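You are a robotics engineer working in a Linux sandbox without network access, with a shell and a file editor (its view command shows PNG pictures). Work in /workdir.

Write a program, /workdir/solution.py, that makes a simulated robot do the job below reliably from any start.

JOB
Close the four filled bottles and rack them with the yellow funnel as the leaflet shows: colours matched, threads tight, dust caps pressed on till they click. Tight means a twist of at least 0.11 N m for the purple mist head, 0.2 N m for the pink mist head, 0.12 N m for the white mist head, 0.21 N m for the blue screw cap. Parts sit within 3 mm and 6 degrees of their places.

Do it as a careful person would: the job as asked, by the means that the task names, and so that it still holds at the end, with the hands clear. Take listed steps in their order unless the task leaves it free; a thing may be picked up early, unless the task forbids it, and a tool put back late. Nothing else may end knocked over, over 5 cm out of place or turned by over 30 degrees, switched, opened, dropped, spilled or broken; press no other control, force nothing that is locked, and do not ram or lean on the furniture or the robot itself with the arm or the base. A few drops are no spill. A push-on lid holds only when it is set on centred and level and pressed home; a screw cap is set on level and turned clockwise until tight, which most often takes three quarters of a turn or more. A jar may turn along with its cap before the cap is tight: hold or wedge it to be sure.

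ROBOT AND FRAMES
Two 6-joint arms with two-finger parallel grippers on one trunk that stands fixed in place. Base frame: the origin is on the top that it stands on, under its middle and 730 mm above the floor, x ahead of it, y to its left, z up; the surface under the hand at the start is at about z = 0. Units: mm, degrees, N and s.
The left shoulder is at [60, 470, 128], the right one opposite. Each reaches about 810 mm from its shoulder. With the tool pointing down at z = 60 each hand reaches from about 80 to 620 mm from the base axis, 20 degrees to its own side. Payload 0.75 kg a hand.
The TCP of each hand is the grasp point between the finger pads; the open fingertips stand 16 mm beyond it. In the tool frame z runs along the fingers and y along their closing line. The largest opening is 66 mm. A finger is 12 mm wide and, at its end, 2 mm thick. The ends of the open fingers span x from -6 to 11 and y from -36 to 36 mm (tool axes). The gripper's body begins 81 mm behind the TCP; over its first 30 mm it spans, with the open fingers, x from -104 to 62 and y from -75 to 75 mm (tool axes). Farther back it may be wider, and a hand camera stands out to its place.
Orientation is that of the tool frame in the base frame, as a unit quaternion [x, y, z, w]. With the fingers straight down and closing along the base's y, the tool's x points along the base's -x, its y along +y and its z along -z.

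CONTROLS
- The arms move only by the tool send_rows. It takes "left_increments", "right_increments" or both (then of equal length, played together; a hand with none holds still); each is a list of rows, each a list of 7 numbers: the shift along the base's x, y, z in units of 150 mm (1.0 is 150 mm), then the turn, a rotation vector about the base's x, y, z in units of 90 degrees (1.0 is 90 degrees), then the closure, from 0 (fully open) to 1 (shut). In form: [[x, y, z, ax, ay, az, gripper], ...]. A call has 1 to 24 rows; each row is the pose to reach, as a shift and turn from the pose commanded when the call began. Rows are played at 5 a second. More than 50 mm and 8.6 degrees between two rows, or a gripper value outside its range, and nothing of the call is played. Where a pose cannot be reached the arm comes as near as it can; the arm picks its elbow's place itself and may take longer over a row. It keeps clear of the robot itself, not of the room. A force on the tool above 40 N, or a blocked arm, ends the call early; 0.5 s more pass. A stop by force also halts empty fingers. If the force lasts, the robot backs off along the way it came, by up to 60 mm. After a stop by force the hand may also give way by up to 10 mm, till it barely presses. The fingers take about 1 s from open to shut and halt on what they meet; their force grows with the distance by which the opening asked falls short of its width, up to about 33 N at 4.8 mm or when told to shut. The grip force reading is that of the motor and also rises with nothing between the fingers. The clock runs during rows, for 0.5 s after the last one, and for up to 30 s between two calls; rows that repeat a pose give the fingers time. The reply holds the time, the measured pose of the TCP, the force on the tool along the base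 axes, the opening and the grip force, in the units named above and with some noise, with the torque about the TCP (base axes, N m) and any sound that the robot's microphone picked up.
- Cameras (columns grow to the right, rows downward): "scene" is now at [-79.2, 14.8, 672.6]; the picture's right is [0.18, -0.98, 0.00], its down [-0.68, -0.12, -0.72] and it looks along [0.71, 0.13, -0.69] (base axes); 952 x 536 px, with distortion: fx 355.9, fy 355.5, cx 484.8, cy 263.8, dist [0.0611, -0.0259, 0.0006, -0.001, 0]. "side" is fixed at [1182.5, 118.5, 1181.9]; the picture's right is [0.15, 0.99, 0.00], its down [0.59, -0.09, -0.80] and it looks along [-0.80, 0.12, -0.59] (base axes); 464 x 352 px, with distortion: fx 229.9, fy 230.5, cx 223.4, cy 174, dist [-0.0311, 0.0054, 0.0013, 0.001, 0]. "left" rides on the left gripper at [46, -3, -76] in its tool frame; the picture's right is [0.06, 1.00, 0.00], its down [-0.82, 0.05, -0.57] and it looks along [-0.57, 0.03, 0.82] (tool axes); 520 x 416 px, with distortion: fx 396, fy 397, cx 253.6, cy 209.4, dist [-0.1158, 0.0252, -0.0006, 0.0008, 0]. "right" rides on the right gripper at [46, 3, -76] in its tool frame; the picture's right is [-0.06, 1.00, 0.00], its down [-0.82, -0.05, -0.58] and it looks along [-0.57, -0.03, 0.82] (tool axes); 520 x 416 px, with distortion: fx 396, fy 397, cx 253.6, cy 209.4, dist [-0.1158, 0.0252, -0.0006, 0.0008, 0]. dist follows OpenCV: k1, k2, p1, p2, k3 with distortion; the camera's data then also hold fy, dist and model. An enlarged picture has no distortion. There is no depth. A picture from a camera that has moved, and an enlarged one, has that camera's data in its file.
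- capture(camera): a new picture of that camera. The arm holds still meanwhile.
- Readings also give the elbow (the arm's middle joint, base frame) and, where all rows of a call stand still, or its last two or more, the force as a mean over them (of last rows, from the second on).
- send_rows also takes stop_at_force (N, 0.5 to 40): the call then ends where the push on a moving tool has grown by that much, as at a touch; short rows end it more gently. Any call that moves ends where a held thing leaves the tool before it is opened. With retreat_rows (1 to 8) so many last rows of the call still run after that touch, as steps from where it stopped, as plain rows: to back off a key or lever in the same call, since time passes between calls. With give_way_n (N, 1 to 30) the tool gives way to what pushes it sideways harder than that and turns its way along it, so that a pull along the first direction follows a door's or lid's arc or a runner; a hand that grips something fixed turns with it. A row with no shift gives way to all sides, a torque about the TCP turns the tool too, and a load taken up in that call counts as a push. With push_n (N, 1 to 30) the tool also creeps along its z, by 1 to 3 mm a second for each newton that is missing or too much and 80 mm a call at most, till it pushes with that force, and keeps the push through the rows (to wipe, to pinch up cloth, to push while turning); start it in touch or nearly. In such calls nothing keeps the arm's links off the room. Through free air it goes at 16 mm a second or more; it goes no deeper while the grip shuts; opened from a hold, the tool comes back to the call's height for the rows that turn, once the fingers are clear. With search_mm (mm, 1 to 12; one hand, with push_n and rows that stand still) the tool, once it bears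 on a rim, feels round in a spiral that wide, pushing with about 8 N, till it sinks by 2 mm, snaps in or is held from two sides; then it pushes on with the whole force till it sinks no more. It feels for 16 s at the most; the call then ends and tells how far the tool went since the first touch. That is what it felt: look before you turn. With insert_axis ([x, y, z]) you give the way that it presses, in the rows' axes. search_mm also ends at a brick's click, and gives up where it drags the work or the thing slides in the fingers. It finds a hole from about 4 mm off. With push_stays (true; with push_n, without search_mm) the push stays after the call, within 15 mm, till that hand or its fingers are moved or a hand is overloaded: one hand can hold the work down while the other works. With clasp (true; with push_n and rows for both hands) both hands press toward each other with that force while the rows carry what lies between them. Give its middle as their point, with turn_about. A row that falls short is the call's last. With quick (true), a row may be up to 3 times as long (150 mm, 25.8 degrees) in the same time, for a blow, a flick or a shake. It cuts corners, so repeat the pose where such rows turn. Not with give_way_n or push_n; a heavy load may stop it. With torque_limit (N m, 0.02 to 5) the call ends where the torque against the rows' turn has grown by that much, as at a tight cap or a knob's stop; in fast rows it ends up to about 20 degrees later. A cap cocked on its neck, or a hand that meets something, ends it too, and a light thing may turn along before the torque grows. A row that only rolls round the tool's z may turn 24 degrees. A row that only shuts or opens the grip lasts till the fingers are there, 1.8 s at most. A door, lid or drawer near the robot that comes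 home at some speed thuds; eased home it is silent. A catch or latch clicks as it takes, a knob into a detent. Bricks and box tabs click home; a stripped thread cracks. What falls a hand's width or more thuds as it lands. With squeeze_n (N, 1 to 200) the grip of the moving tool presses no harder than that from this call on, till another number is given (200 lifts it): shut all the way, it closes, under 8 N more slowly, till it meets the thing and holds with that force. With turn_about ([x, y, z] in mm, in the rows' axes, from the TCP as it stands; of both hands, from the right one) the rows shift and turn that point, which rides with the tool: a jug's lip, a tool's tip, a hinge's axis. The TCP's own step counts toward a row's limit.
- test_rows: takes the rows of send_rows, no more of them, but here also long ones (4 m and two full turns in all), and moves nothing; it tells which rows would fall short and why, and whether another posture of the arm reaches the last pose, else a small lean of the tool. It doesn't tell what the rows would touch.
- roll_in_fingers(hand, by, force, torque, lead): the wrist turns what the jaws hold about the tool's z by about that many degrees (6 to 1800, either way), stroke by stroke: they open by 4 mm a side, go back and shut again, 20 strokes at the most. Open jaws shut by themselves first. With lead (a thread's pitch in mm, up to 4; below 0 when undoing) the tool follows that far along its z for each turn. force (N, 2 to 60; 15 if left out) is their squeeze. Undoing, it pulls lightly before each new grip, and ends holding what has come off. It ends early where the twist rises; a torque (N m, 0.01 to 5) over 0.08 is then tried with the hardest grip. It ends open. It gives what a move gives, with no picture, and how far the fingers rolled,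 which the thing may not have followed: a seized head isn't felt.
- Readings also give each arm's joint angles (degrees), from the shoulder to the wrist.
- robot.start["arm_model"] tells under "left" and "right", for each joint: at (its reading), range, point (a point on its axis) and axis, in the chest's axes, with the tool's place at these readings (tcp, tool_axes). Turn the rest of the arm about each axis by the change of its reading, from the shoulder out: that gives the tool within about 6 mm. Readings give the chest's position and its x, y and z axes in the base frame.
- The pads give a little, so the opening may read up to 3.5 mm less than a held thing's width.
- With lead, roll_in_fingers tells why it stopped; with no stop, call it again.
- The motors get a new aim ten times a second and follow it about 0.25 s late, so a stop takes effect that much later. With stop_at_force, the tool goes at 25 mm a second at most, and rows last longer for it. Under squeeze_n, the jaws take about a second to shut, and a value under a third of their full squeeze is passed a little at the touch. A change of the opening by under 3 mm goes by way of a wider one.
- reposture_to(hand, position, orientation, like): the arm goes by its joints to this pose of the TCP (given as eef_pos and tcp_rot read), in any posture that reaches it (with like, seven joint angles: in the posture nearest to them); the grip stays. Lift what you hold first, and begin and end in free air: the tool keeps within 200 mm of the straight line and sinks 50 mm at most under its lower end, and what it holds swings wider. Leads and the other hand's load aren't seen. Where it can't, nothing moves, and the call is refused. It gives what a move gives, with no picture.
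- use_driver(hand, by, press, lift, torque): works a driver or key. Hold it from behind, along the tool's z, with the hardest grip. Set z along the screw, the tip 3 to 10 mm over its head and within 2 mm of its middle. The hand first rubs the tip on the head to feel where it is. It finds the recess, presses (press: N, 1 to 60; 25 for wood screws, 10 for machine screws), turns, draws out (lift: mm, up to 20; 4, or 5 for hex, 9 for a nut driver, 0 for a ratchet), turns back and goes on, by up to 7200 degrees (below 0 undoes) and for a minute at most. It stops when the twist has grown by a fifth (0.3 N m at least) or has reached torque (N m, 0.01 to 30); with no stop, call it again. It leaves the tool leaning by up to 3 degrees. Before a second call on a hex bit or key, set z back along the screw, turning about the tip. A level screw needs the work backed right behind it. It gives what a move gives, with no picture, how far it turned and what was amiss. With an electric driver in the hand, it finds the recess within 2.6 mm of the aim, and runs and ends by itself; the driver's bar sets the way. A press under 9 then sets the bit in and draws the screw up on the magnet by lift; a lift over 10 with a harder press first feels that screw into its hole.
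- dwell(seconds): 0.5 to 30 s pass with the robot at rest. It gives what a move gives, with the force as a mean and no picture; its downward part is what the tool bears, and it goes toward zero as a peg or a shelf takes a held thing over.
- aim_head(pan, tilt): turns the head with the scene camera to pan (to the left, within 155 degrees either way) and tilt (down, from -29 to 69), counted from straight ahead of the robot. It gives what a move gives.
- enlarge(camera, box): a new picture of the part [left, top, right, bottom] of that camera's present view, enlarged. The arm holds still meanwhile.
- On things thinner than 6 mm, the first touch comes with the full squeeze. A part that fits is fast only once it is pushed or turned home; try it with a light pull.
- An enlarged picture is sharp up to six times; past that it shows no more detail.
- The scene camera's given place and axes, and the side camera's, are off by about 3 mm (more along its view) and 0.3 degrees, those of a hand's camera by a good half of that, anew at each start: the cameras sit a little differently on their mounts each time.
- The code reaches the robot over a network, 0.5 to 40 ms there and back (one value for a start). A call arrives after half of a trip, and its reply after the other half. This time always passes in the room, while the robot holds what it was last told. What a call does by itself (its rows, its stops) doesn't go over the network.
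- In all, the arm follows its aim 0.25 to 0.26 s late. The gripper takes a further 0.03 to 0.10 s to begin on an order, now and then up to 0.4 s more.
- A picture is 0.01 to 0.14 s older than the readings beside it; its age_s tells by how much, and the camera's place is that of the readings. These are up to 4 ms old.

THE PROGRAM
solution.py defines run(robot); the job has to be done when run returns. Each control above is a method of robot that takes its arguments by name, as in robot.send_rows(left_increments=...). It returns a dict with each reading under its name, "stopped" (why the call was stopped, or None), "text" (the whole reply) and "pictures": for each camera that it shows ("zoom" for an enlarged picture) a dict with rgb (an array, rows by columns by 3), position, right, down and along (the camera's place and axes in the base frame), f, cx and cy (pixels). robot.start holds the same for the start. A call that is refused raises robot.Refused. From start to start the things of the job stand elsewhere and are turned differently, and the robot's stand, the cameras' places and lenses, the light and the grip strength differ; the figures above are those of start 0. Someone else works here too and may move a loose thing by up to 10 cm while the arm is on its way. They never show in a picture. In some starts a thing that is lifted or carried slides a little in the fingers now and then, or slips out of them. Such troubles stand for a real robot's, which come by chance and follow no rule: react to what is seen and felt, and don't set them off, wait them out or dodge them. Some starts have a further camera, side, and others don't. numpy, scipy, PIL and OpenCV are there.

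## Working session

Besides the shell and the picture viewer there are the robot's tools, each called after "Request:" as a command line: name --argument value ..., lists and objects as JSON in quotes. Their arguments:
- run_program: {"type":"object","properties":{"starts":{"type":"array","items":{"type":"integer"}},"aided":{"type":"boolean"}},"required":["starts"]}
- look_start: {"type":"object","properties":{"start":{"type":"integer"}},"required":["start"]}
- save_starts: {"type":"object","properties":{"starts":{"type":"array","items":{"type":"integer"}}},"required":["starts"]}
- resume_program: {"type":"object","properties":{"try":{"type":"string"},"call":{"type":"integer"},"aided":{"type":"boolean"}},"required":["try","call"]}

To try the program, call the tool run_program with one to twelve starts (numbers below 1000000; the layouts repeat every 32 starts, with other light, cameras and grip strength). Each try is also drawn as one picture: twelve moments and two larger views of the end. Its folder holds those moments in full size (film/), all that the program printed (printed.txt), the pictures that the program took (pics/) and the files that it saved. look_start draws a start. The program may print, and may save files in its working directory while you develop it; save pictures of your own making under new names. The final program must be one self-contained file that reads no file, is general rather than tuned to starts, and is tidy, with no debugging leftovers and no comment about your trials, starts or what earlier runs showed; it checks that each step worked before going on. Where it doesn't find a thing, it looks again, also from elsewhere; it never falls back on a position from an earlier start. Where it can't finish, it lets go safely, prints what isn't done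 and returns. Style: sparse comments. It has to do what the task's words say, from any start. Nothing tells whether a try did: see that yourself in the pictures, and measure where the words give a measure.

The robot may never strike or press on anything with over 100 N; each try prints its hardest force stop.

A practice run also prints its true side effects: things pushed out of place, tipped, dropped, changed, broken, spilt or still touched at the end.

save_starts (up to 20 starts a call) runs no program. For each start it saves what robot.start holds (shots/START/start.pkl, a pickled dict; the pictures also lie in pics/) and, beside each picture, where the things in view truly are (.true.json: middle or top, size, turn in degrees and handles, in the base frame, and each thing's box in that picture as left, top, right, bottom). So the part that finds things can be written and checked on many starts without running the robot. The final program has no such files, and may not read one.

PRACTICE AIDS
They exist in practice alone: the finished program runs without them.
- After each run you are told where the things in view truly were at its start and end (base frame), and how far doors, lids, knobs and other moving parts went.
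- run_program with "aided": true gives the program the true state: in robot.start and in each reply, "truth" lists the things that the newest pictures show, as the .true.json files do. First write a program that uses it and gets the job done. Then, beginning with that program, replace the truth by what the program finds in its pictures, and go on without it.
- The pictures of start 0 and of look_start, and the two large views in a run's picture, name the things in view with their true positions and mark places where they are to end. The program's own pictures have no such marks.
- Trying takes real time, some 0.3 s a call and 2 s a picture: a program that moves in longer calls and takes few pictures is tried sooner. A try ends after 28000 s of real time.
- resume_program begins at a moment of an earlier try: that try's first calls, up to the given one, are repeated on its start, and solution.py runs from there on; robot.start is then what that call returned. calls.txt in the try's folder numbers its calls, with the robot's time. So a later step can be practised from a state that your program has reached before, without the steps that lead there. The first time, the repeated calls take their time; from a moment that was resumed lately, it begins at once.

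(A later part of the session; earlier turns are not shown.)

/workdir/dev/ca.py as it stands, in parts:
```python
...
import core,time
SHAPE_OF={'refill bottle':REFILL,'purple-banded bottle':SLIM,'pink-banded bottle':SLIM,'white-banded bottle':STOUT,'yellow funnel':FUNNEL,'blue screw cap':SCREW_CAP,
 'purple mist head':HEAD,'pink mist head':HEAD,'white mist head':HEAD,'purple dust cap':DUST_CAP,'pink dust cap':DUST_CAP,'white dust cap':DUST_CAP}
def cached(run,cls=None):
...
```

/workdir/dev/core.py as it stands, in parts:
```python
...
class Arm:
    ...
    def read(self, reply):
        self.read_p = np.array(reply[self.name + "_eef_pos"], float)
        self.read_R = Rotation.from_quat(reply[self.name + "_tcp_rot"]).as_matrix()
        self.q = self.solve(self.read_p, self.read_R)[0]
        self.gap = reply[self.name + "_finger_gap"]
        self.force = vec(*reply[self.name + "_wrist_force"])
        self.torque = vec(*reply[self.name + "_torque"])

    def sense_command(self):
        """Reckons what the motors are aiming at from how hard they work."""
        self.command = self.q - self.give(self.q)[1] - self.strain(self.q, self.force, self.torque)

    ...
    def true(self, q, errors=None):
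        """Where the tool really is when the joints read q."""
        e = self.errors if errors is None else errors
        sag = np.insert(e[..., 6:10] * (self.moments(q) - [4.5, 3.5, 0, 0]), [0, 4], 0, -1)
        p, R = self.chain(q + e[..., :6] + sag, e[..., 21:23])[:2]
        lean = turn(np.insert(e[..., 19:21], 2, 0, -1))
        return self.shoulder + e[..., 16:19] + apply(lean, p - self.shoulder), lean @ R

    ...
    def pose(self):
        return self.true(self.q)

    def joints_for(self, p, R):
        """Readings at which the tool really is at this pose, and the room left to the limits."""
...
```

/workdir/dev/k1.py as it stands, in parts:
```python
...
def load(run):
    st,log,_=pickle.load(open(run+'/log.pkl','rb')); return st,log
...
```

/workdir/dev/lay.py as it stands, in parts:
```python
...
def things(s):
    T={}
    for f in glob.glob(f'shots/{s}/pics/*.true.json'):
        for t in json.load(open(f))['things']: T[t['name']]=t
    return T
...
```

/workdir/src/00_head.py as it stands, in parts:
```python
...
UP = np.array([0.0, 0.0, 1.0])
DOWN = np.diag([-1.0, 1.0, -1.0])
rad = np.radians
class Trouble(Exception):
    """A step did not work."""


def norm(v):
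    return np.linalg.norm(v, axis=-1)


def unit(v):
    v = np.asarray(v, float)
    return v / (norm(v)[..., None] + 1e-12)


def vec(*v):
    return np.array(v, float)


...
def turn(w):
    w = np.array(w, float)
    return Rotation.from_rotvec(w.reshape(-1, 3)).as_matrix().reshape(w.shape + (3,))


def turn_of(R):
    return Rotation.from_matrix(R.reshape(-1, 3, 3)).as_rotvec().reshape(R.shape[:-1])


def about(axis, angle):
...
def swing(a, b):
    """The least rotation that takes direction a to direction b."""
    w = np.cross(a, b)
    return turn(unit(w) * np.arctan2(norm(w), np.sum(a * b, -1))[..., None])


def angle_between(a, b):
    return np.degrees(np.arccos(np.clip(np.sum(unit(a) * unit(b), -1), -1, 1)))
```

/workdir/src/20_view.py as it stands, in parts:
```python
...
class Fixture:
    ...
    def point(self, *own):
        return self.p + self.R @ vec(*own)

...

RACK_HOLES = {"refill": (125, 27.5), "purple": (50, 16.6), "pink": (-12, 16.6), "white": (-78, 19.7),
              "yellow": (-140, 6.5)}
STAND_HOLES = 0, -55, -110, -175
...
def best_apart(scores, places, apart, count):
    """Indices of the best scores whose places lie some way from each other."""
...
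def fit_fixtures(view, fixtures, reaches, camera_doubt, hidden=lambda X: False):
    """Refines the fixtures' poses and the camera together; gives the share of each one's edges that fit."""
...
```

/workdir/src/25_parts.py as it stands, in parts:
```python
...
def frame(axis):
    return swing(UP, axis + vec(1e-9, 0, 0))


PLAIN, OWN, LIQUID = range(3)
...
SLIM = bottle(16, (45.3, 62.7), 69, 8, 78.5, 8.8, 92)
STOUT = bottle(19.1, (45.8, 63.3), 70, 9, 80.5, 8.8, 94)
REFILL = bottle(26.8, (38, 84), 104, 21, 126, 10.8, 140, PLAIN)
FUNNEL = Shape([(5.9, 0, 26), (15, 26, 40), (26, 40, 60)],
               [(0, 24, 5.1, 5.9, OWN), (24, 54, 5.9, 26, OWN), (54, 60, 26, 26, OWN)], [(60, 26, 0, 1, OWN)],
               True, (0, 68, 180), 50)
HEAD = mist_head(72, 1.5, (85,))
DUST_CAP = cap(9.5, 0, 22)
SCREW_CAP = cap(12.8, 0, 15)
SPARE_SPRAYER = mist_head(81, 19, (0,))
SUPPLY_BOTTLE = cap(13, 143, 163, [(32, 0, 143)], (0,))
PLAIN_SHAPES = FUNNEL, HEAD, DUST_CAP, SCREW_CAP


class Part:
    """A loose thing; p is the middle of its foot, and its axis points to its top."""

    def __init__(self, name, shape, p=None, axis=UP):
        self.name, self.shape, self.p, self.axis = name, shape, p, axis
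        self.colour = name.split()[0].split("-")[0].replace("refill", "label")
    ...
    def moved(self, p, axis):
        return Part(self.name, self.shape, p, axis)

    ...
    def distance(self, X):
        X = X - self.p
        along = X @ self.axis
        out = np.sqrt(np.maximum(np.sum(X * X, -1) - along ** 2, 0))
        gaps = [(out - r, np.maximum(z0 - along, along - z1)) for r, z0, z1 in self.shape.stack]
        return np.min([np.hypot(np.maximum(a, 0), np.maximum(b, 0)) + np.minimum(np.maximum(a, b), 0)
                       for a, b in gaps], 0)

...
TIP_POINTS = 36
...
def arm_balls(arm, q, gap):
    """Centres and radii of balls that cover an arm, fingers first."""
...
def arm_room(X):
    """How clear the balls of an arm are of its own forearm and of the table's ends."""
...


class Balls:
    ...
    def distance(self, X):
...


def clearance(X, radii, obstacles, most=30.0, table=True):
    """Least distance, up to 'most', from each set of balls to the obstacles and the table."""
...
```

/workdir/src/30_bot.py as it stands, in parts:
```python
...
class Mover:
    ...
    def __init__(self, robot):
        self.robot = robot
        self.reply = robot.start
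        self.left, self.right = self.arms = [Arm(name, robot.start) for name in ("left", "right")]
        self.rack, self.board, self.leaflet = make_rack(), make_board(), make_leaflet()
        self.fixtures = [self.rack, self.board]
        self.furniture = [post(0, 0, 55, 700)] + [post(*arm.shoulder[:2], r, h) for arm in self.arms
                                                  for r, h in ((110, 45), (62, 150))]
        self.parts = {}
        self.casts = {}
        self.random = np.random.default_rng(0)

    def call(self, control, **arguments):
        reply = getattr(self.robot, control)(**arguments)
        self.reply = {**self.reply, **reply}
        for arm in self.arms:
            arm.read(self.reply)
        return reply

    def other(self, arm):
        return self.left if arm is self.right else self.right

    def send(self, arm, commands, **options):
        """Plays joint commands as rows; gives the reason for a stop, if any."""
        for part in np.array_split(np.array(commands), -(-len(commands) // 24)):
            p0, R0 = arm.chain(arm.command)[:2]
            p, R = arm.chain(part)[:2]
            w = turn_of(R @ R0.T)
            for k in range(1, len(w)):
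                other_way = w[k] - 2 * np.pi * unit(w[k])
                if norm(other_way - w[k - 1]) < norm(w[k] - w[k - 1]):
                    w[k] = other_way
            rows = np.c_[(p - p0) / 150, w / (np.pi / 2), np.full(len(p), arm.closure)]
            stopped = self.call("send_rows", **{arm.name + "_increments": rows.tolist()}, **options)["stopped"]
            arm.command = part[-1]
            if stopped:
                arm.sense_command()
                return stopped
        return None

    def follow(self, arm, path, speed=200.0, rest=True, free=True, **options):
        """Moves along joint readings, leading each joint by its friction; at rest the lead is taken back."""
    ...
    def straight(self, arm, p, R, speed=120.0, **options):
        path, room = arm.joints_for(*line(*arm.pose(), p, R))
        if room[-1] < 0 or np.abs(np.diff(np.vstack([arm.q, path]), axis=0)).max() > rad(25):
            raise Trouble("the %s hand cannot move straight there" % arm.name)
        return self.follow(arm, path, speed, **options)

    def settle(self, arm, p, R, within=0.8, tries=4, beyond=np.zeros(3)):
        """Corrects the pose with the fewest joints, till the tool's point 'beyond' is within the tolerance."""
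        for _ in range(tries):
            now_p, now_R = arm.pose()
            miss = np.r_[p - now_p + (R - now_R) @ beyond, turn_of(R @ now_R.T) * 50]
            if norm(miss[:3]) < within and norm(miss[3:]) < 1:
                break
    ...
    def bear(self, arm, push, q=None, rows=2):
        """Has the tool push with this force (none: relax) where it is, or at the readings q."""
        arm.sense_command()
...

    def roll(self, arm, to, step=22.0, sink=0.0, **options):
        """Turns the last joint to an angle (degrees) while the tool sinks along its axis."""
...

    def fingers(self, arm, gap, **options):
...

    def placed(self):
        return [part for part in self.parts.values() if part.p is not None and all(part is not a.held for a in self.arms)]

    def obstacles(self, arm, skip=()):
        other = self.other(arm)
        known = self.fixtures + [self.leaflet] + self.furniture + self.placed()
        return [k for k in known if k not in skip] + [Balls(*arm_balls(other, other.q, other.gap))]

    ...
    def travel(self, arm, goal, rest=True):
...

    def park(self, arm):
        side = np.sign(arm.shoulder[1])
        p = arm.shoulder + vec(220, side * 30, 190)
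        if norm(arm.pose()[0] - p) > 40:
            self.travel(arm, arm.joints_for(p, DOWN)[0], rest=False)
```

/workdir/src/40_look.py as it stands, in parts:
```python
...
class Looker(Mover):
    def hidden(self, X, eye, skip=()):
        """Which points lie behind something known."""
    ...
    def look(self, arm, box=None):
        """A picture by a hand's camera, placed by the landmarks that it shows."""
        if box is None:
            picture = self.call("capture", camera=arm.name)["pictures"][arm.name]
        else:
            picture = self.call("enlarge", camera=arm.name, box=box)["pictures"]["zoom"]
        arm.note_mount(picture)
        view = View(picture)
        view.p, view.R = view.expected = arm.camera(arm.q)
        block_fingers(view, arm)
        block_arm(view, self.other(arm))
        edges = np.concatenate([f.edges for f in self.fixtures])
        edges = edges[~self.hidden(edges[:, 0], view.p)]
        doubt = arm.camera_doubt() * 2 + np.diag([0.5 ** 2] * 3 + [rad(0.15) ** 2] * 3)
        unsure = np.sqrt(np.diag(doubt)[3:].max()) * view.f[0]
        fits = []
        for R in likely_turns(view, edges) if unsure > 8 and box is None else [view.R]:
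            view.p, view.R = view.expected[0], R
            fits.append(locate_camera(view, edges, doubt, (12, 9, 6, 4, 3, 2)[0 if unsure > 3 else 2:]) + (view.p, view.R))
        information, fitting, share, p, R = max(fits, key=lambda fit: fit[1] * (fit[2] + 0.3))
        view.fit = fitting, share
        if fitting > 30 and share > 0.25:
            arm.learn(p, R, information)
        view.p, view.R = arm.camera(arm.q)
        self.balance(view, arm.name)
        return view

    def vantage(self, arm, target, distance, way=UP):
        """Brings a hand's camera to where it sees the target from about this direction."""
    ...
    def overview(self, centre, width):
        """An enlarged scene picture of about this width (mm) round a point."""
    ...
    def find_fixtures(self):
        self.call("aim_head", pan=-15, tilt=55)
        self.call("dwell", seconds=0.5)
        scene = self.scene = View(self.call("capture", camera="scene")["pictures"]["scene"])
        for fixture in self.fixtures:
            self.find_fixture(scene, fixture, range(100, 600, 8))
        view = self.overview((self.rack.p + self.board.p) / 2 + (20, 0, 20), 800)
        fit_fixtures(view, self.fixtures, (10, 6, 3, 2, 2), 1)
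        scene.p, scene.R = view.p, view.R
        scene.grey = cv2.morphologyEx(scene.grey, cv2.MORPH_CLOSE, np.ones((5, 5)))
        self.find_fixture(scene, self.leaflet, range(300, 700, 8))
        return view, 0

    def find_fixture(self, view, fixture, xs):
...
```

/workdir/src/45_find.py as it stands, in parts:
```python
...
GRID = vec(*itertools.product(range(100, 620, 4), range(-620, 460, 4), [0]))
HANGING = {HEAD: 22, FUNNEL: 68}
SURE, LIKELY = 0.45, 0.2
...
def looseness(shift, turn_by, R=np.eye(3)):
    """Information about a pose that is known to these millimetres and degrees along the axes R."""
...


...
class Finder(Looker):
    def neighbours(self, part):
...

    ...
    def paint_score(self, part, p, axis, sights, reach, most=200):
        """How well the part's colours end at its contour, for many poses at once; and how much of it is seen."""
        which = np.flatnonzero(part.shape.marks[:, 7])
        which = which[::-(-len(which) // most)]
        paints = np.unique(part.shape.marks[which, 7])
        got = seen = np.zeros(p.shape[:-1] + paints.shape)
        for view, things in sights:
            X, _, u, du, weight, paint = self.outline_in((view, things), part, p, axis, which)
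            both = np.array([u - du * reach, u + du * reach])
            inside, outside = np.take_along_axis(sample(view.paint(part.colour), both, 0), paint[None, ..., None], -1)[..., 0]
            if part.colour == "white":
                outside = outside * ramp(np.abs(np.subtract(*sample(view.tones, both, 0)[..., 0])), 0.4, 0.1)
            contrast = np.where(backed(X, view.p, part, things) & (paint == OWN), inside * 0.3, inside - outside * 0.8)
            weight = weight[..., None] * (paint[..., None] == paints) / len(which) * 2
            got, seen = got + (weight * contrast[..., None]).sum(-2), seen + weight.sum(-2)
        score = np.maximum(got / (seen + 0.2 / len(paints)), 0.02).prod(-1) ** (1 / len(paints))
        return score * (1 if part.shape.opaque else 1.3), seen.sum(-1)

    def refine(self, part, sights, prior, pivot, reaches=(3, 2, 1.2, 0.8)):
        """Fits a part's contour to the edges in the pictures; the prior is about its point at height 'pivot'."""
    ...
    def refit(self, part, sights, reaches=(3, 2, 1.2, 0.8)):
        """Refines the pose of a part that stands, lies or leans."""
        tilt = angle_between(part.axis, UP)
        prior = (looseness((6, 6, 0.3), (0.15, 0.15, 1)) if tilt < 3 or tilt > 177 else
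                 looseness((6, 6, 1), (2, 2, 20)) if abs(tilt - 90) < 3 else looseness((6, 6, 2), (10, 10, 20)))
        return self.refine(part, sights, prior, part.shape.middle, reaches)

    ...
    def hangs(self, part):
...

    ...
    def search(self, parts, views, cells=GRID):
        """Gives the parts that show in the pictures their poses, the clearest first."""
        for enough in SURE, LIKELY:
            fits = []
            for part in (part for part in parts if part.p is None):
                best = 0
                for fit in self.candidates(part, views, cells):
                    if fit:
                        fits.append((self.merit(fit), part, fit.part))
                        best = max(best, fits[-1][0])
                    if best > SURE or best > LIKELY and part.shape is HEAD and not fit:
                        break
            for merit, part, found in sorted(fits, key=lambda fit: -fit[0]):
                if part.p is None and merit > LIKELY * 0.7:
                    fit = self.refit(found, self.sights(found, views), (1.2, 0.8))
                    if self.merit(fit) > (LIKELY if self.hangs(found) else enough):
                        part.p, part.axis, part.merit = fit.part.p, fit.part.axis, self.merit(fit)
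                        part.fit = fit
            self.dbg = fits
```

View /tmp/a.jpg

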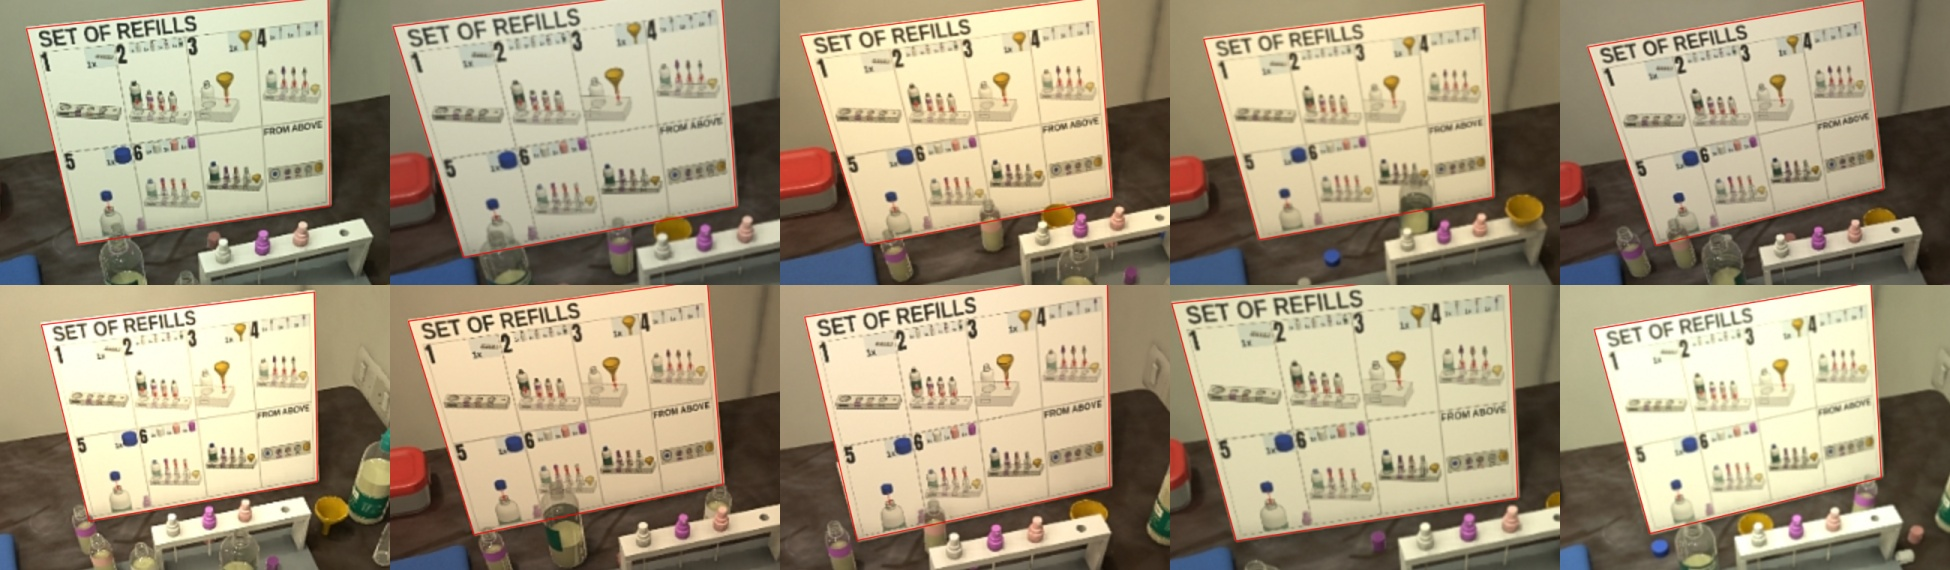

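```bash
cd /workdir && python3 - <<'E'
s=open('/workdir/src/45_find.py').read()
s=s.replace('both = np.array([u - du * reach, u + du * reach])','both = np.array([u - du * (reach + 1.7 * (paint == LIQUID)[..., None]), u + du * reach])')
s=s.replace('looseness((6, 6, 0.3), (0.15','looseness((6, 6, 0.5), (0.15')
s=s.replace('''                        part.fit = fit
            self.dbg = fits
''','')
open('/workdir/src/45_find.py','w').write(s)
s=open('/workdir/src/30_bot.py').read()
s=s.replace('''            arm.read(self.reply)
        return reply
''','''            arm.read(self.reply)
            if arm.held:
                self.carry_along(arm)
        self.heard += reply["text"]
        return reply

    def carry_along(self, arm):
        p, R = arm.pose()
        arm.held.p, arm.held.axis = p + R @ arm.grip[0], R @ arm.grip[1]
''')
s=s.replace('''        self.casts = {}
''','''        self.casts = {}
        self.heard = ""
''')
s=s.replace(''' if part.p is not None and all(part is not a.held for a in self.arms)]''',''' if part.p is not None]''')
s=s.replace('''for k in known if k not in skip]''','''for k in known if k not in skip and k is not arm.held]''')
s=s.replace('''            if stopped:
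                arm.sense_command()
                return stopped
''','''            if stopped:
                arm.sense_command()
                return stopped
''')
s=s.replace('''        return self.follow(arm, path, speed, **options)
''','''        return self.follow(arm, path, speed, **options)

    def glide(self, arm, p, R, speed=120.0, **options):
        """A straight move that should meet nothing."""
        stopped = self.straight(arm, p, R, speed, **options)
        if stopped:
            raise Trouble("the %s hand was stopped: %s" % (arm.name, stopped))
''')
open('/workdir/src/30_bot.py','w').write(s)
s=open('/workdir/src/40_look.py').read()
s=s.replace('''        return view, 0
''','')
s=s.replace('''        view.fit = fitting, share
''','''        view.fit = fitting, share  # DEV
''')
open('/workdir/src/40_look.py','w').write(s)
E
cat >> src/45_find.py <<'E'


    def nearer_arm(self, X):
        return min(self.arms, key=lambda arm: norm(arm.shoulder - X) + 40 * (arm is self.left))

    def look_at(self, target, distance, way=UP, arm=None):
        arm = arm or self.nearer_arm(target)
        self.park(self.other(arm))
        self.vantage(arm, target, distance, way)
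        return self.look(arm)

    def overviews(self):
        middle = (self.rack.p + self.board.p) / 2
        return [self.overview(middle + (50, y, 40), 800) for y in (-170, 260)]

    def round_of_looks(self):
        for arm, x, y, way in ((self.right, -70, -60, (-0.15, -0.25, 1)), (self.right, -70, -240, (0.25, 0, 1)),
                               (self.right, 100, -150, (0.05, 0, 1)), (self.right, 100, 70, (0, -0.2, 1)),
                               (self.left, -60, 160, (0, 0.3, 1)), (self.left, 20, 280, (0.2, 0.1, 1)),
                               (self.left, 90, 160, (-0.1, 0.1, 1))):
            try:
                yield self.look_at(self.board.point(x, y, 0), 360, vec(*way), arm)
            except Trouble:
                continue

    def survey(self):
        for arm in self.arms:
            self.glide(arm, self.parking(arm), DOWN, 200, rest=False)
        self.find_fixtures()
        views = self.overviews() + list(self.round_of_looks())
        self.search(self.parts.values(), views)
        for part in self.wanted:
            if part.p is None or part.merit < 0.3 and not self.hangs(part):
                self.find(part, views)

    def find(self, part, views=()):
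        """Looks for a part, first where it was, then from the head, then from everywhere, and last from nearby."""
        views, last = list(views), part.p

        def looks():
            if last is not None:
                yield [self.look_at(last * (1, 1, 0), 330)]
            for _ in range(2):
                for arm in self.arms:
                    self.park(arm)
                yield self.overviews()
                yield from ([view] for view in self.round_of_looks())

        for new in looks():
            views += new
            part.p = None
            self.search([part], views)
            if part.p is not None and part.merit < SURE:
                views.append(self.look_at(part.middle(), 240, unit(self.nearer_arm(part.p).shoulder - part.p) * 0.3 + UP))
                part.p = None
                self.search([part], views)
            if part.p is not None:
                return
        raise Trouble("the %s was not found" % part.name)

    def glance(self):
        """Checks from the head whether the rack or a loose part has moved."""
        view = self.overview((self.rack.p + self.board.p) / 2 + (20, 0, 30), 800)
        before = self.rack.pose
        racked = [(part, self.rack.own(part.p)) for part in self.placed() if part in self.done]
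        share, = fit_fixtures(view, [self.rack], (5, 3, 2, 2), 0.01, lambda X: self.hidden(X, view.p))
        if share < 0.2 or norm((self.rack.pose - before) * (1, 1, 150)) < 0.5:
            self.rack.place(before)
        for part, own in racked:
            part.p = self.rack.point(*own)
        for part in self.placed():
            if part in self.done or self.hangs(part) or any(part is arm.held for arm in self.arms):
                continue
            fit = self.refit(part, self.sights(part, [view]), (2, 1))
            if fit.seen > 0.7 and fit.paint < 0.15:
                old = part.p, part.axis
                part.p = None
                self.search([part], [view], GRID[norm(GRID - old[0] * (1, 1, 0)) < 140])
                if part.p is None:
                    part.p, part.axis = old
E
python3 - <<'E'
s=open('/workdir/src/45_find.py').read()
s=s.replace('''

    def nearer_arm''','''
    def nearer_arm''').replace('\n\n\n    def nearer','\n\n    def nearer')
open('/workdir/src/45_find.py','w').write(s)
s=open('/workdir/src/30_bot.py').read()
s=s.replace('''    def park(self, arm):
        side = np.sign(arm.shoulder[1])
        p = arm.shoulder + vec(220, side * 30, 190)
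''','''    def parking(self, arm):
        return arm.shoulder + vec(220, np.sign(arm.shoulder[1]) * 30, 200)

    def park(self, arm):
        p = self.parking(arm)
''')
s=s.replace('''        self.parts = {}
''','''        self.wanted = [Part(name, shape) for name, shape in WANTED]
        self.parts = {part.name: part for part in self.wanted + [Part(name, shape) for name, shape in BYSTANDERS]}
        self.done = set()
''')
open('/workdir/src/30_bot.py','w').write(s)
s=open('/workdir/src/25_parts.py').read()
s=s.replace('''PLAIN_SHAPES = FUNNEL, HEAD, DUST_CAP, SCREW_CAP
''','''PLAIN_SHAPES = FUNNEL, HEAD, DUST_CAP, SCREW_CAP
COLOURS = "purple", "pink", "white"
WANTED = [("refill bottle", REFILL), ("purple-banded bottle", SLIM), ("pink-banded bottle", SLIM),
          ("white-banded bottle", STOUT), ("yellow funnel", FUNNEL), ("blue screw cap", SCREW_CAP),
          *[(colour + " mist head", HEAD) for colour in COLOURS], *[(colour + " dust cap", DUST_CAP) for colour in COLOURS]]
BYSTANDERS = [("green-capped supply", SUPPLY_BOTTLE),
              *[(colour + " spare sprayer", SPARE_SPRAYER) for colour in COLOURS + ("green", "blue")]]
''')
open('/workdir/src/25_parts.py','w').write(s)
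E
cat > src/50_hands.py <<'E'
# ---------------------------------------------------------------- picking and placing

Hold = collections.namedtuple("Hold", "low width depth squeeze cost")
Plan = collections.namedtuple("Plan", "cost arm hold tilt yaw")
# Where a part's foot goes, how far above that it is free, and the part that it sits on.
Seat = collections.namedtuple("Seat", "p rise host")
# The fingertips reach down to 'low' on the part and 'depth' past its axis.
HOLDS = {SLIM: [Hold(50, 32, 12, 24, 0), Hold(80, 18, 7, 24, 6)],
         STOUT: [Hold(51, 38, 12, 24, 0), Hold(82, 18, 7, 24, 6)],
         REFILL: [Hold(88, 54, 12, 24, 0), Hold(127.5, 22, 7, 24, 6)],
         FUNNEL: [Hold(48, 52, 8, 10, 0)],
         HEAD: [Hold(74.5, 21, 7, 20, 0), Hold(74, 21, 3.5, 20, 6)],
         DUST_CAP: [Hold(7, 19, 7, 24, 0), Hold(6, 19, 3.5, 24, 6)],
         SCREW_CAP: [Hold(3.5, 26, 6, 24, 0), Hold(1.5, 26, 3.5, 24, 6)]}
YAWS = rad(np.arange(-180, 180, 10))
TILTS = rad(np.arange(-70, 71, 10))
BACK = 45


def grasp_pose(p, axis, hold, tilt, yaw):
    R = frame(axis) @ about(2, yaw) @ about(1, tilt) @ DOWN
    height = hold.low + hold.depth * np.cos(tilt) + 6 * np.abs(np.sin(tilt))
    return p + axis * np.asarray(height)[..., None] - R[..., 2] * (16 - hold.depth), R


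def opening(hold):
    return min(66, hold.width + 15)


class Handler(Finder):
    def pose_costs(self, arm, part, at, R, gap, rise, host=None):
        """The cost of having the open hand round a part in each of these poses, and of coming and leaving."""
        places = np.array([at, at - R[..., 2] * BACK / 2, at - R[..., 2] * BACK, at + UP * rise / 2, at + UP * rise])
        q, room = arm.joints_for(places, np.broadcast_to(R, places.shape + (3,)))
        room = np.where(np.abs(q - q[0]).max(-1) < rad(60), room, -1).min(0)
        cost = np.full(len(at), np.inf)
        ok = np.flatnonzero(room > rad(2))
        if len(ok):
            X, radii = arm_balls(arm, q[0, ok], gap)
            near = [part] + [host] * (host is not None)
            ok = ok[(clearance(X, radii, near, table=False) > 1) & (X[..., 2].min(-1) > 1)]
        if len(ok):
            obstacles = self.obstacles(arm, [self.parts[part.name], host])
            X, radii = arm_balls(arm, q[:, ok], gap)
            free = np.min([clearance(X[..., :TIP_POINTS, :], 0, obstacles, table=False) + 3, arm_room(X),
                           clearance(X[..., TIP_POINTS:, :], radii[TIP_POINTS:], obstacles)], (0, 1))
            cost[ok] = np.where(free > 3.5, 120 / np.maximum(free, 1) + 60 / np.degrees(room[ok]), np.inf)
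        return cost, q[0]

    def grasp_costs(self, arm, part, hold, rise, host=None, tilts=TILTS):
        tilt, yaw = np.meshgrid(tilts, YAWS, indexing="ij")
        at, R = grasp_pose(part.p, part.axis, hold, tilt.ravel(), yaw.ravel())
        cost, q = self.pose_costs(arm, part, at, R, opening(hold), rise, host)
        return cost.reshape(tilt.shape), q.reshape(tilt.shape + (6,))

    def lift_for(self, part):
        return 104 - part.p[2] if self.hangs(part) else 32

    def plan(self, part, seat):
        """The best way for one hand to take a part and stand it upright on a seat, or None."""
        plans = []
        for arm, hold in itertools.product(self.arms, HOLDS[part.shape]):
            pick, pick_q = self.grasp_costs(arm, part, hold, self.lift_for(part))
            k = np.isfinite(pick).any(1)
            if k.any():
                tilts = TILTS[k]
                place, place_q = self.grasp_costs(arm, part.moved(seat.p, UP), hold, seat.rise + 14, seat.host, tilts)
                cost = (pick[k, :, None] + place[:, None] + norm(pick_q[k, :, None] - place_q[:, None]) * 1.5
                        + (np.abs(tilts) * 10 + (tilts > 0.2) * 6)[:, None, None] + hold.cost)
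                t, a, _ = np.unravel_index(cost.argmin(), cost.shape)
                plans.append(Plan(cost.min(), arm, hold, tilts[t], YAWS[a]))
        return min((plan for plan in plans if np.isfinite(plan.cost)), key=lambda plan: plan.cost, default=None)

    def pick(self, part, plan):
        arm, hold = plan.arm, plan.hold
        planned, R = grasp_pose(part.p, part.axis, hold, plan.tilt, plan.yaw)
        self.park(self.other(arm))
        arm.closure = 1 - opening(hold) / 66
        self.travel(arm, arm.joints_for(planned - R[:, 2] * BACK, R)[0])
        self.glance()
        fit = self.refit(part, self.sights(part, [self.look(arm)]), (4, 3, 2, 1.2, 0.8))
        if fit.paint * fit.edges < 0.13:
            raise Lost("the %s is not where it was" % part.name)
        part.p, part.axis = fit.part.p, fit.part.axis
        p, R = min((grasp_pose(part.p, part.axis, hold, plan.tilt, yaw) for yaw in rad(np.arange(360))),
                   key=lambda pose: norm(turn_of(pose[1] @ R.T)))
        if norm(p - planned) > 6:
            raise Trouble("the %s has shifted" % part.name)
        self.glide(arm, p - R[:, 2] * 28, R)
        self.settle(arm, p - R[:, 2] * 28, R, 1.5, 2)
        self.glide(arm, p - R[:, 2] * 2, R, 60)
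        self.settle(arm, p, R, 1.0, 3)
        self.fingers(arm, 0, squeeze_n=hold.squeeze)
        if not -4.5 < arm.gap - hold.width < 3:
            raise Lost("the fingers did not close on the %s" % part.name)
        p, R = arm.pose()
        arm.held, arm.grip = part, ((part.p - p) @ R * (1, 0, 1), unit(part.axis @ R * (1, 0, 1)))
        self.glide(arm, p + UP * self.lift_for(part), R, 80)
        self.check_grip(arm, self.look(arm))

    def check_grip(self, arm, view):
        """Measures how the part sits in the fingers."""
        part, (p, R) = arm.held, arm.pose()
        pinch = (p + R[:, 2] * 8 - part.p) @ part.axis
        sights = self.sights(part, [view], 20)
        slide, tip = vec(*itertools.product(range(-6, 31, 3), rad(np.arange(-30, 31, 6)))).T
        axis = turn(R[:, 1] * tip[:, None]) @ part.axis
        foot = part.at(pinch) - axis * pinch - UP * slide[:, None]
        k = self.paint_score(part, foot, axis, sights, 2, 80)[0].argmax()
        prior = looseness((2.5, 1.5, 2.5), (0.7, 5, 0.7), R)
        same, slid = (self.refine(start, sights, prior, pinch, (2.5, 1.5, 1, 0.6))
                      for start in (part, part.moved(foot[k], axis[k])))
        fit = slid if slid.paint * slid.edges > 1.15 * same.paint * same.edges else same
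        if arm.gap < 8 or fit.paint * fit.edges < 0.08:
            raise Lost("the %s has slipped" % part.name)
        arm.grip = (fit.part.p - p) @ R, fit.part.axis @ R
        self.carry_along(arm)

    def place_pose(self, arm, foot, R):
        """The tool poses, nearest to the orientations R, that stand the held part upright at a point."""
        R = swing(R @ arm.grip[1], UP) @ R
        return foot - R @ arm.grip[0], R

    def aim(self, arm, seat_of, R):
        """Looks at the held part and at what it goes on; gives the tool's pose with the part seated."""
        view = self.look(arm)
        self.check_grip(arm, view)
        host = seat_of().host
        if host is not None:
            sights = [(view, things + [arm.held]) for view, things in self.sights(host, [view])]
            fit = self.refine(host, sights, looseness((1.5, 1.5, 0.5), (0.3, 0.3, 1)), host.shape.height, (2, 1.2, 0.8))
            if fit.edges > 0.4:
                host.p, host.axis = fit.part.p, UP
        return self.place_pose(arm, seat_of().p, R)

    def lower(self, arm, p, R, heights):
        """Goes down by stages till something bears; gives the height that is left."""
        for height in heights:
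            stopped = self.straight(arm, p + UP * height, R, 50)
            if stopped or arm.pose()[0][2] - p[2] > height + 1.5 and arm.force[2] > 5:
                break
        return arm.pose()[0][2] - p[2]

    def put(self, arm, hold, seat_of):
        """Stands the held part on its seat and keeps hold of it."""
        part, seat = arm.held, seat_of()
        at, R = self.place_pose(arm, seat.p, about(2, YAWS) @ arm.pose()[1])
        cost, q = self.pose_costs(arm, part.moved(seat.p, UP), at, R, opening(hold), seat.rise + 14, seat.host)
        k = np.argmin(cost + norm(q - arm.q) * 1.5)
        if not np.isfinite(cost[k]):
            raise Trouble("the %s cannot be set down as it is held" % part.name)
        self.travel(arm, arm.joints_for(at[k] + UP * (seat.rise + 14), R[k])[0])
        p, R = self.aim(arm, seat_of, R[k])
        mouth = seat.rise
        if part.shape is HEAD:
            self.hover(arm, p + UP * (mouth + 4), R, 1.5)
            mouth = 7.5 if seat.host else 0
            self.glide(arm, p + UP * (mouth + 14), R, 60)
            p, R = self.aim(arm, seat_of, R)
        for attempt in range(7):
            aside = about(2, attempt * 2.1)[:, 0] * 1.2 * (attempt > 1)
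            self.hover(arm, p + aside + UP * (mouth + 3.5), R, 0.6)
            if self.lower(arm, p + aside, R, [mouth - 7, 0] if mouth > 12 else [-0.5]) < 3.5:
                return
            self.glide(arm, p + UP * (mouth + 14), R, 60)
            p, R = self.aim(arm, seat_of, R)
        raise Trouble("the %s does not go onto its seat" % part.name)

    def hover(self, arm, p, R, within):
        self.glide(arm, p, R, 80)
        held = arm.held
        self.settle(arm, p, R, within, beyond=arm.grip[0] + arm.grip[1] * 72 * (held.shape is HEAD and within < 1))

    def let_go(self, arm, gap):
        """Takes the load off the arm, then opens."""
        if abs(arm.force[2]) > 4:
            self.bear(arm, np.zeros(3))
        arm.held = None
        self.fingers(arm, gap)

    def withdraw(self, arm):
        p, R = arm.pose()
        self.glide(arm, p - R[:, 2] * BACK, R)


E
cat > src/60_job.py <<'E'
# ---------------------------------------------------------------- the job

TIGHT = {"purple mist head": 0.11, "pink mist head": 0.2, "white mist head": 0.12, "blue screw cap": 0.21}
STEPS = [["purple-banded bottle", "pink-banded bottle", "white-banded bottle", "refill bottle"], ["yellow funnel"],
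         [colour + " mist head" for colour in COLOURS], ["blue screw cap"], [colour + " dust cap" for colour in COLOURS]]


class Job(Handler):
    def seat(self, part):
        if part.shape is DUST_CAP:
            host = self.parts[part.colour + " mist head"]
            return Seat(host.at(86), 19, host)
        if part.shape is HEAD:
            host = self.parts[part.colour + "-banded bottle"]
            return Seat(host.at(host.shape.height - 79.5), 79.5, host)
        if part.shape is SCREW_CAP:
            host = self.parts["refill bottle"]
            return Seat(host.at(host.shape.height - 7.5), 7.5, host)
        floor = 10 if part.shape is FUNNEL else 8
        return Seat(self.rack.point(4, RACK_HOLES[part.colour][0], floor), 32 - floor, None)

    def resting_places(self, part):
        """Free places where a part can stand upright for a new grip, the handiest first."""
        others = self.neighbours(part)
        if part.shape is HEAD:
            holes = [self.board.point(40, y, HANGING[HEAD]) for y in STAND_HOLES]
            return [Seat(p, 72, None) for p in holes if min(t.distance(p + UP * 90) for t in others) > 10]
        places = vec(*[self.board.point(x, y, 8) for x in (-45, -20) for y in range(-180, 181, 30)])
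        free = clearance(places[:, None] + UP * 45, 0, others, 80, False) - part.shape.radius
        goal = self.seat(part).p
        cost = norm(places - (part.p + goal) / 2) + np.abs(places[:, 1] - goal[1]) * 0.5 - np.minimum(free, 45) * 4
        return [Seat(places[k], 0, None) for k in best_apart(np.where(free > 15, -cost, -np.inf), places, 50, 8)]

    def restand(self, part):
        """Stands a part upright on a place from which a hand can take it to its seat."""
        for rest in self.resting_places(part):
            plan = self.plan(part, rest)
            if plan and self.plan(part.moved(rest.p, UP), self.seat(part)):
                self.pick(part, plan)
                self.put(plan.arm, plan.hold, lambda: rest)
                self.let_go(plan.arm, opening(plan.hold))
                self.withdraw(plan.arm)
                part.p, part.axis = part.p * (1, 1, 0) + UP * rest.p[2], UP
                return
        raise Trouble("no hand can take the %s" % part.name)

    def install(self, part):
        if part.shape in (DUST_CAP, SCREW_CAP) and angle_between(part.axis, UP) > 50:
            self.tell_ends(part)
        upright = angle_between(part.axis, UP) < 50
        plan = self.plan(part, self.seat(part)) if upright else None
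        if plan is None:
            self.restand(part)
            plan = self.plan(part, self.seat(part))
        arm = plan.arm
        self.pick(part, plan)
        if part.shape is DUST_CAP:
            self.put(arm, plan.hold, lambda: Seat(self.seat(part).p + UP * 6, 13, self.seat(part).host))
            self.press_home(arm, part)
        else:
            self.put(arm, plan.hold, lambda: self.seat(part))
        self.let_go(arm, opening(plan.hold))
        self.done.add(part)
        part.p, part.axis = self.seat(part).p, UP
        if part.name in TIGHT:
            arm = self.screw(arm, part)
        self.withdraw(arm)
        self.glance()
        fit = self.refit(part, self.sights(part, [self.look(arm)]))
        part.p = fit.part.p

    def press_home(self, arm, part):
        self.heard = ""
        for force in 8, 14, 20, 26, 32:
            self.bear(arm, -UP * force)
            if "click" in self.heard:
                return

    def screwing_pose(self, arm, part, roll):
        p, R = grasp_pose(part.p, UP, HOLDS[part.shape][0], 0.0, 0.0)
        q = arm.joints_for(p, R)[0]
        q, room = arm.joints_for(p, about(2, q[5] - rad(roll)) @ R)
        return arm.true(q) + (room,)

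    def screw(self, arm, part):
        bottle, hold, need = self.seat(part).host, HOLDS[part.shape][0], TIGHT[part.name]
        P, R, room = self.screwing_pose(arm, part, 0)
        if angle_between(arm.pose()[1][:, 2], -UP) > 4:
            self.withdraw(arm)
            if room < rad(3):
                self.park(arm)
                arm = self.other(arm)
            P, R, room = self.screwing_pose(arm, part, -165)
            arm.closure = 1 - opening(hold) / 66
            self.travel(arm, arm.joints_for(P + UP * BACK, R)[0])
            self.look(arm)
            self.glide(arm, P, R, 60)

        def level():
            R = arm.pose()[1]
            return swing(R[:, 2], -UP) @ R

        lean, pivot, tight = 3.0, bottle.at(8), False
        side = self.rack.R[:, 1] * (-1 if bottle.shape is REFILL else 1)
        for stroke in range(5):
            if stroke:
                P[2] = arm.pose()[0][2]
                self.bear(arm, np.zeros(3), arm.joints_for(P, level())[0])
                self.fingers(arm, hold.width + 13)
            self.roll(arm, -165)
            self.settle(arm, P, level(), 1.2)
            self.fingers(arm, 0, squeeze_n=200 if need > 0.15 else 25)
            if arm.gap < hold.width - 4:
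                raise Trouble("the fingers did not close on the %s" % part.name)
            self.bear(arm, -UP * 17)
            if stroke < 2:
                to = 45 if stroke else 165
                tight = self.roll(arm, to, 22, (to + 165) / 120, torque_limit=need + 0.04)
            while arm.q[5] < rad(135) and not tight:
                T = turn(np.cross(UP, side) * rad(lean))
                P[2] = arm.pose()[0][2]
                self.bear(arm, -UP * 15, arm.joints_for(pivot + T @ (P - pivot), T @ level())[0])
                tight = self.roll(arm, np.degrees(arm.q[5]) + 30, 6, 0.25, torque_limit=need + 0.04)
                if abs(arm.torque[2]) > 0.09:
                    lean = min(lean + 1.5, 8)
            if tight:
                break
        P[2] = arm.pose()[0][2]
        self.bear(arm, np.zeros(3), arm.joints_for(P, level())[0])
        self.settle(arm, P, level(), 1.2)
        self.let_go(arm, opening(hold))
        part.p = part.p - UP * 4.5
        if not tight:
            raise Trouble("the %s did not get tight" % part.name)
        return arm

    def tell_ends(self, part):
        pass

    def work(self):
        self.survey()
        for step in STEPS:
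            for name in step:
                self.install(self.parts[name])
        for arm in self.arms:
            self.park(arm)


E
python3 - <<'E'
s=open('/workdir/src/00_head.py').read()
s=s.replace('''    """A step did not work."""
''','''    """A step did not work."""


class Lost(Trouble):
    """A part is not where it should be."""
''')
open('/workdir/src/00_head.py','w').write(s)
s=open('/workdir/src/20_view.py').read()
s=s.replace('RACK_HOLES = {"refill"','RACK_HOLES = {"label"')
open('/workdir/src/20_view.py','w').write(s)
E
./build.sh; cat > dev/pl.py <<'E'
# plans every step of all layouts from the truth
from ca import *
from lay import things
import sys
def world(s,cls=Job):
    st=pickle.load(open(f'shots/{s}/start.pkl','rb'))
    class Fake: start=st
    B=cls(Fake()); T=things(s)
    yb=[T[n]['centre'][1]+d for n,d in(('white mist head',0),('purple mist head',55),('pink mist head',110)) if n in T][0]; yb=round((yb+90)/50)*50-90
    B.rack.place(vec(210,yb,0)); B.board.place(vec(365,yb,0)); B.leaflet.place(vec(545,yb+30,0))
    for n,y in(('white',0),('purple',-55),('pink',-110)): B.parts[n+' mist head'].p=B.board.point(40,y,22)
    for n,(x,y) in {'green-capped supply':(444,yb-349),'purple spare sprayer':(339,yb-333),'pink spare sprayer':(282,yb-342),'white spare sprayer':(212,yb-315),'blue spare sprayer':(220,350),'green spare sprayer':(330,370)}.items(): B.parts[n].p=vec(x,y,0)
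    for P in B.wanted:
        if P.shape is HEAD or P.name not in T: continue
        t=T[P.name]; c=vec(*t['centre']); ax=UP
        if t['tilt']>5 and 'bottle' in P.name: ax=about(1,rad(t['tilt'])*np.sign(210-c[0]))@UP
        elif t['tilt']>60: ax=about(2,rad(t['yaw']))@vec(1,0,0)
        elif t['tilt']>5: ax=about(1,rad(t['tilt'])*np.sign(c[0]-365))@UP
        P.p=c-ax*P.shape.height/2; P.axis=ax
    for a in B.arms: a.q=a.joints_for(B.parking(a),DOWN)[0]
    return B
def show(pl): return '%s%d/%.0f'%(pl.arm.name[0],np.degrees(pl.tilt).round(),pl.cost)+'n'*(pl.hold.cost>0)
if __name__=='__main__':
  for s in range(int(sys.argv[1]),32,2):
    B=world(s); out=[]; t0=time.time()
    for n in sum(STEPS,[]):
        P=B.parts[n]; nm=n[:3]+n.split()[-1][0].upper()
        if P.p is None: out.append(nm+' ?'); P.p=B.seat(P).p; continue
        pl=B.plan(P,B.seat(P)) if angle_between(P.axis,UP)<50 else None
        if pl: out.append(nm+' '+show(pl))
        else:
            r='FAIL'
            for rest in B.resting_places(P):
                a=B.plan(P,rest); b=a and B.plan(P.moved(rest.p,UP),B.seat(P))
                if b: r=show(a)+'>'+show(b); break
            out.append(nm+' [t%.0f %s]'%(angle_between(P.axis,UP),r))
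        P.p,P.axis=B.seat(P).p-UP*4.5*(n in TIGHT),UP
    print(s,'%.0fs'%(time.time()-t0),*out,flush=True)
E
T=570 ./py dev/pl.py 0 > /tmp/o1 2>&1 & T=570 ./py dev/pl.py 1 > /tmp/o2 2>&1; wait; sort -n /tmp/o1 /tmp/o2
```

```text
0 14s purB l-10/16 pinB r-10/16 whiB r-20/19 refB l0/12 yelF r0/12 purH r0/30 pinH r0/30 whiH r0/32 bluC l0/27 purC l-20/23 pinC r-10/20 whiC r-10/26
1 20s purB l-10/15 pinB r0/14 whiB r-40/23 refB r-10/14 yelF r10/18 purH r0/30 pinH r0/30 whiH r0/31 bluC r0/26 purC [t90 FAIL] pinC r0/24 whiC r0/26
2 15s purB r-40/25 pinB r0/19n whiB r-40/23 refB r-10/15 yelF r0/12 purH r0/30 pinH r0/30 whiH r0/31 bluC l-10/27 purC r0/24 pinC r0/20 whiC r-10/22
3 12s purB r0/12 pinB r-30/22 whiB r0/11 refB l0/13 yelF r0/15 purH r0/30 pinH r0/30 whiH r0/32 bluC l0/13 purC l-10/27 pinC r0/22 whiC r-20/28
4 13s purB r-10/17 pinB r10/20n whiB r-30/21 refB l-10/14 yelF r0/16 purH r0/30 pinH r0/30 whiH r0/31 bluC r0/26 purC r0/25 pinC r-10/28 whiC r0/24
5 10s purB l-10/16 pinB r-10/17 whiB r-20/18 refB r0/12 yelF r0/15 purH r0/30 pinH r0/30 whiH r0/31 bluC r-10/34 purC r10/27 pinC ? whiC r0/24
6 15s purB r0/12 pinB r0/14 whiB r0/15 refB r-30/19 yelF r0/12 purH r0/30 pinH r0/30 whiH r0/30 bluC r0/21 purC r0/24 pinC [t90 FAIL] whiC r0/26
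7 14s purB r0/16 pinB r-10/16 whiB r-20/19 refB r0/11 yelF r0/13 purH r0/30 pinH r0/30 whiH r0/31 bluC l10/16 purC r0/23 pinC ? whiC r0/24
8 17s purB l-20/17 pinB r0/13 whiB r-10/17 refB l0/13 yelF r0/17 purH r0/30 pinH r0/30 whiH r0/31 bluC r10/19 purC r-20/27 pinC [t90 FAIL] whiC r-20/28
9 14s purB r-10/16 pinB r0/16 whiB r-40/23 refB l-10/14 yelF r0/19 purH r0/30 pinH r0/30 whiH r0/31 bluC l-20/17 purC r0/22 pinC r10/20 whiC r0/25
10 16s purB l-30/19 pinB r0/12 whiB r0/13 refB l0/12 yelF r0/16 purH r0/30 pinH r0/30 whiH r0/31 bluC r0/27 purC r-20/33 pinC r0/24 whiC [t90 FAIL]
11 17s purB r-10/15 pinB r-20/26n whiB r-20/19 refB r0/13 yelF r0/12 purH r0/30 pinH r0/30 whiH r0/31 bluC r-20/18 purC l-20/29 pinC r0/24 whiC r-20/30
12 15s purB l-10/14 pinB l-20/19 whiB r-40/23 refB r-20/15 yelF r0/14 purH r0/30 pinH r0/30 whiH r0/32 bluC r-10/28 purC [t90 FAIL] pinC ? whiC r-30/28
13 16s purB r0/13 pinB r-10/16 whiB r-40/24 refB r0/12 yelF r0/12 purH r0/30 pinH r0/30 whiH r0/31 bluC l0/14 purC r-20/28 pinC r0/22 whiC r-20/23
14 17s purB l-20/18 pinB l-20/18 whiB r0/16 refB r0/13 yelF r10/17 purH r0/30 pinH r0/30 whiH r0/32 bluC [t90 FAIL] purC r10/26 pinC ? whiC [t90 l-50/54n>r0/24]
15 14s purB r0/14 pinB r0/28n whiB r0/11 refB r-10/15 yelF r-20/19 purH r0/30 pinH r0/30 whiH r0/31 bluC l-20/19 purC r10/28 pinC r0/25 whiC r-20/23
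16 13s purB r0/14 pinB r0/14 whiB r0/13 refB r0/14 yelF r0/13 purH r0/30 pinH r0/30 whiH r0/30 bluC l-20/17 purC ? pinC ? whiC r10/29
17 14s purB l0/12 pinB r-10/16 whiB r-30/21 refB l-30/20 yelF r0/12 purH r0/30 pinH r0/30 whiH r0/32 bluC r10/29 purC r0/20 pinC ? whiC r0/26
18 11s purB l-20/16 pinB r-40/23 whiB r0/13 refB r-20/17 yelF r0/12 purH r0/30 pinH r0/30 whiH r0/31 bluC r-40/28 purC ? pinC ? whiC ?
19 13s purB r-10/15 pinB r0/15 whiB r-40/24 refB r0/13 yelF r0/12 purH r0/30 pinH r0/30 whiH r0/31 bluC r0/16 purC r0/17 pinC ? whiC [t90 FAIL]
20 16s purB r0/12 pinB r-40/24 whiB r0/16 refB r-30/18 yelF r0/14 purH r0/30 pinH r0/30 whiH r0/31 bluC l0/14 purC r0/24 pinC r0/17 whiC r0/27
21 16s purB l-10/17 pinB l-30/25n whiB r10/16 refB r-10/15 yelF r0/14 purH r0/30 pinH r0/30 whiH r0/31 bluC r-10/18 purC r-10/25 pinC r0/24 whiC r-10/22
22 13s purB r0/12 pinB l-30/25n whiB r-30/20 refB r0/11 yelF r0/15 purH r0/30 pinH r0/30 whiH r0/31 bluC r-20/27 purC ? pinC r0/25 whiC r-30/26
23 12s purB r0/14 pinB r10/17 whiB r-10/17 refB l-10/15 yelF r0/13 purH r0/30 pinH r0/30 whiH r0/31 bluC r-10/26 purC r-20/25 pinC r0/17 whiC r0/21
24 10s purB l-30/20 pinB r-10/15 whiB r10/16 refB l0/13 yelF r0/13 purH r0/30 pinH r0/30 whiH r0/31 bluC r0/26 purC ? pinC ? whiC ?
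25 11s purB r0/14 pinB r-10/15 whiB r-30/20 refB l-20/17 yelF r0/12 purH r0/30 pinH r0/30 whiH r0/31 bluC r0/14 purC r0/24 pinC r0/18 whiC ?
26 12s purB r0/14 pinB r10/16 whiB r0/13 refB r-10/16 yelF r10/18 purH r0/30 pinH r0/30 whiH r0/30 bluC r-20/27 purC r-10/28 pinC r0/21 whiC r-10/26
27 11s purB r0/17 pinB r0/11 whiB r-10/18 refB l0/13 yelF r0/14 purH r0/30 pinH r0/30 whiH r0/31 bluC r0/27 purC ? pinC r-10/21 whiC r-30/25
28 11s purB r0/13 pinB r-50/28 whiB r-30/21 refB l-10/14 yelF r0/12 purH r0/30 pinH r0/30 whiH r0/31 bluC r-10/16 purC r0/24 pinC r0/28 whiC r-10/20
29 11s purB l-30/19 pinB r0/14 whiB r0/11 refB r0/12 yelF r0/12 purH r0/30 pinH r0/30 whiH r0/30 bluC r10/27 purC r0/24 pinC r-10/18 whiC ?
30 10s purB r0/13 pinB r-20/18 whiB r-40/24 refB l-10/14 yelF r0/13 purH r0/30 pinH r0/30 whiH r0/31 bluC l0/14 purC ? pinC r0/24 whiC ?
31 13s purB r0/12 pinB r-30/20 whiB r0/15 refB r-10/14 yelF r0/16 purH r0/30 pinH r0/30 whiH r0/31 bluC r-20/20 purC r-10/26 pinC r10/30 whiC [t90 FAIL]
```

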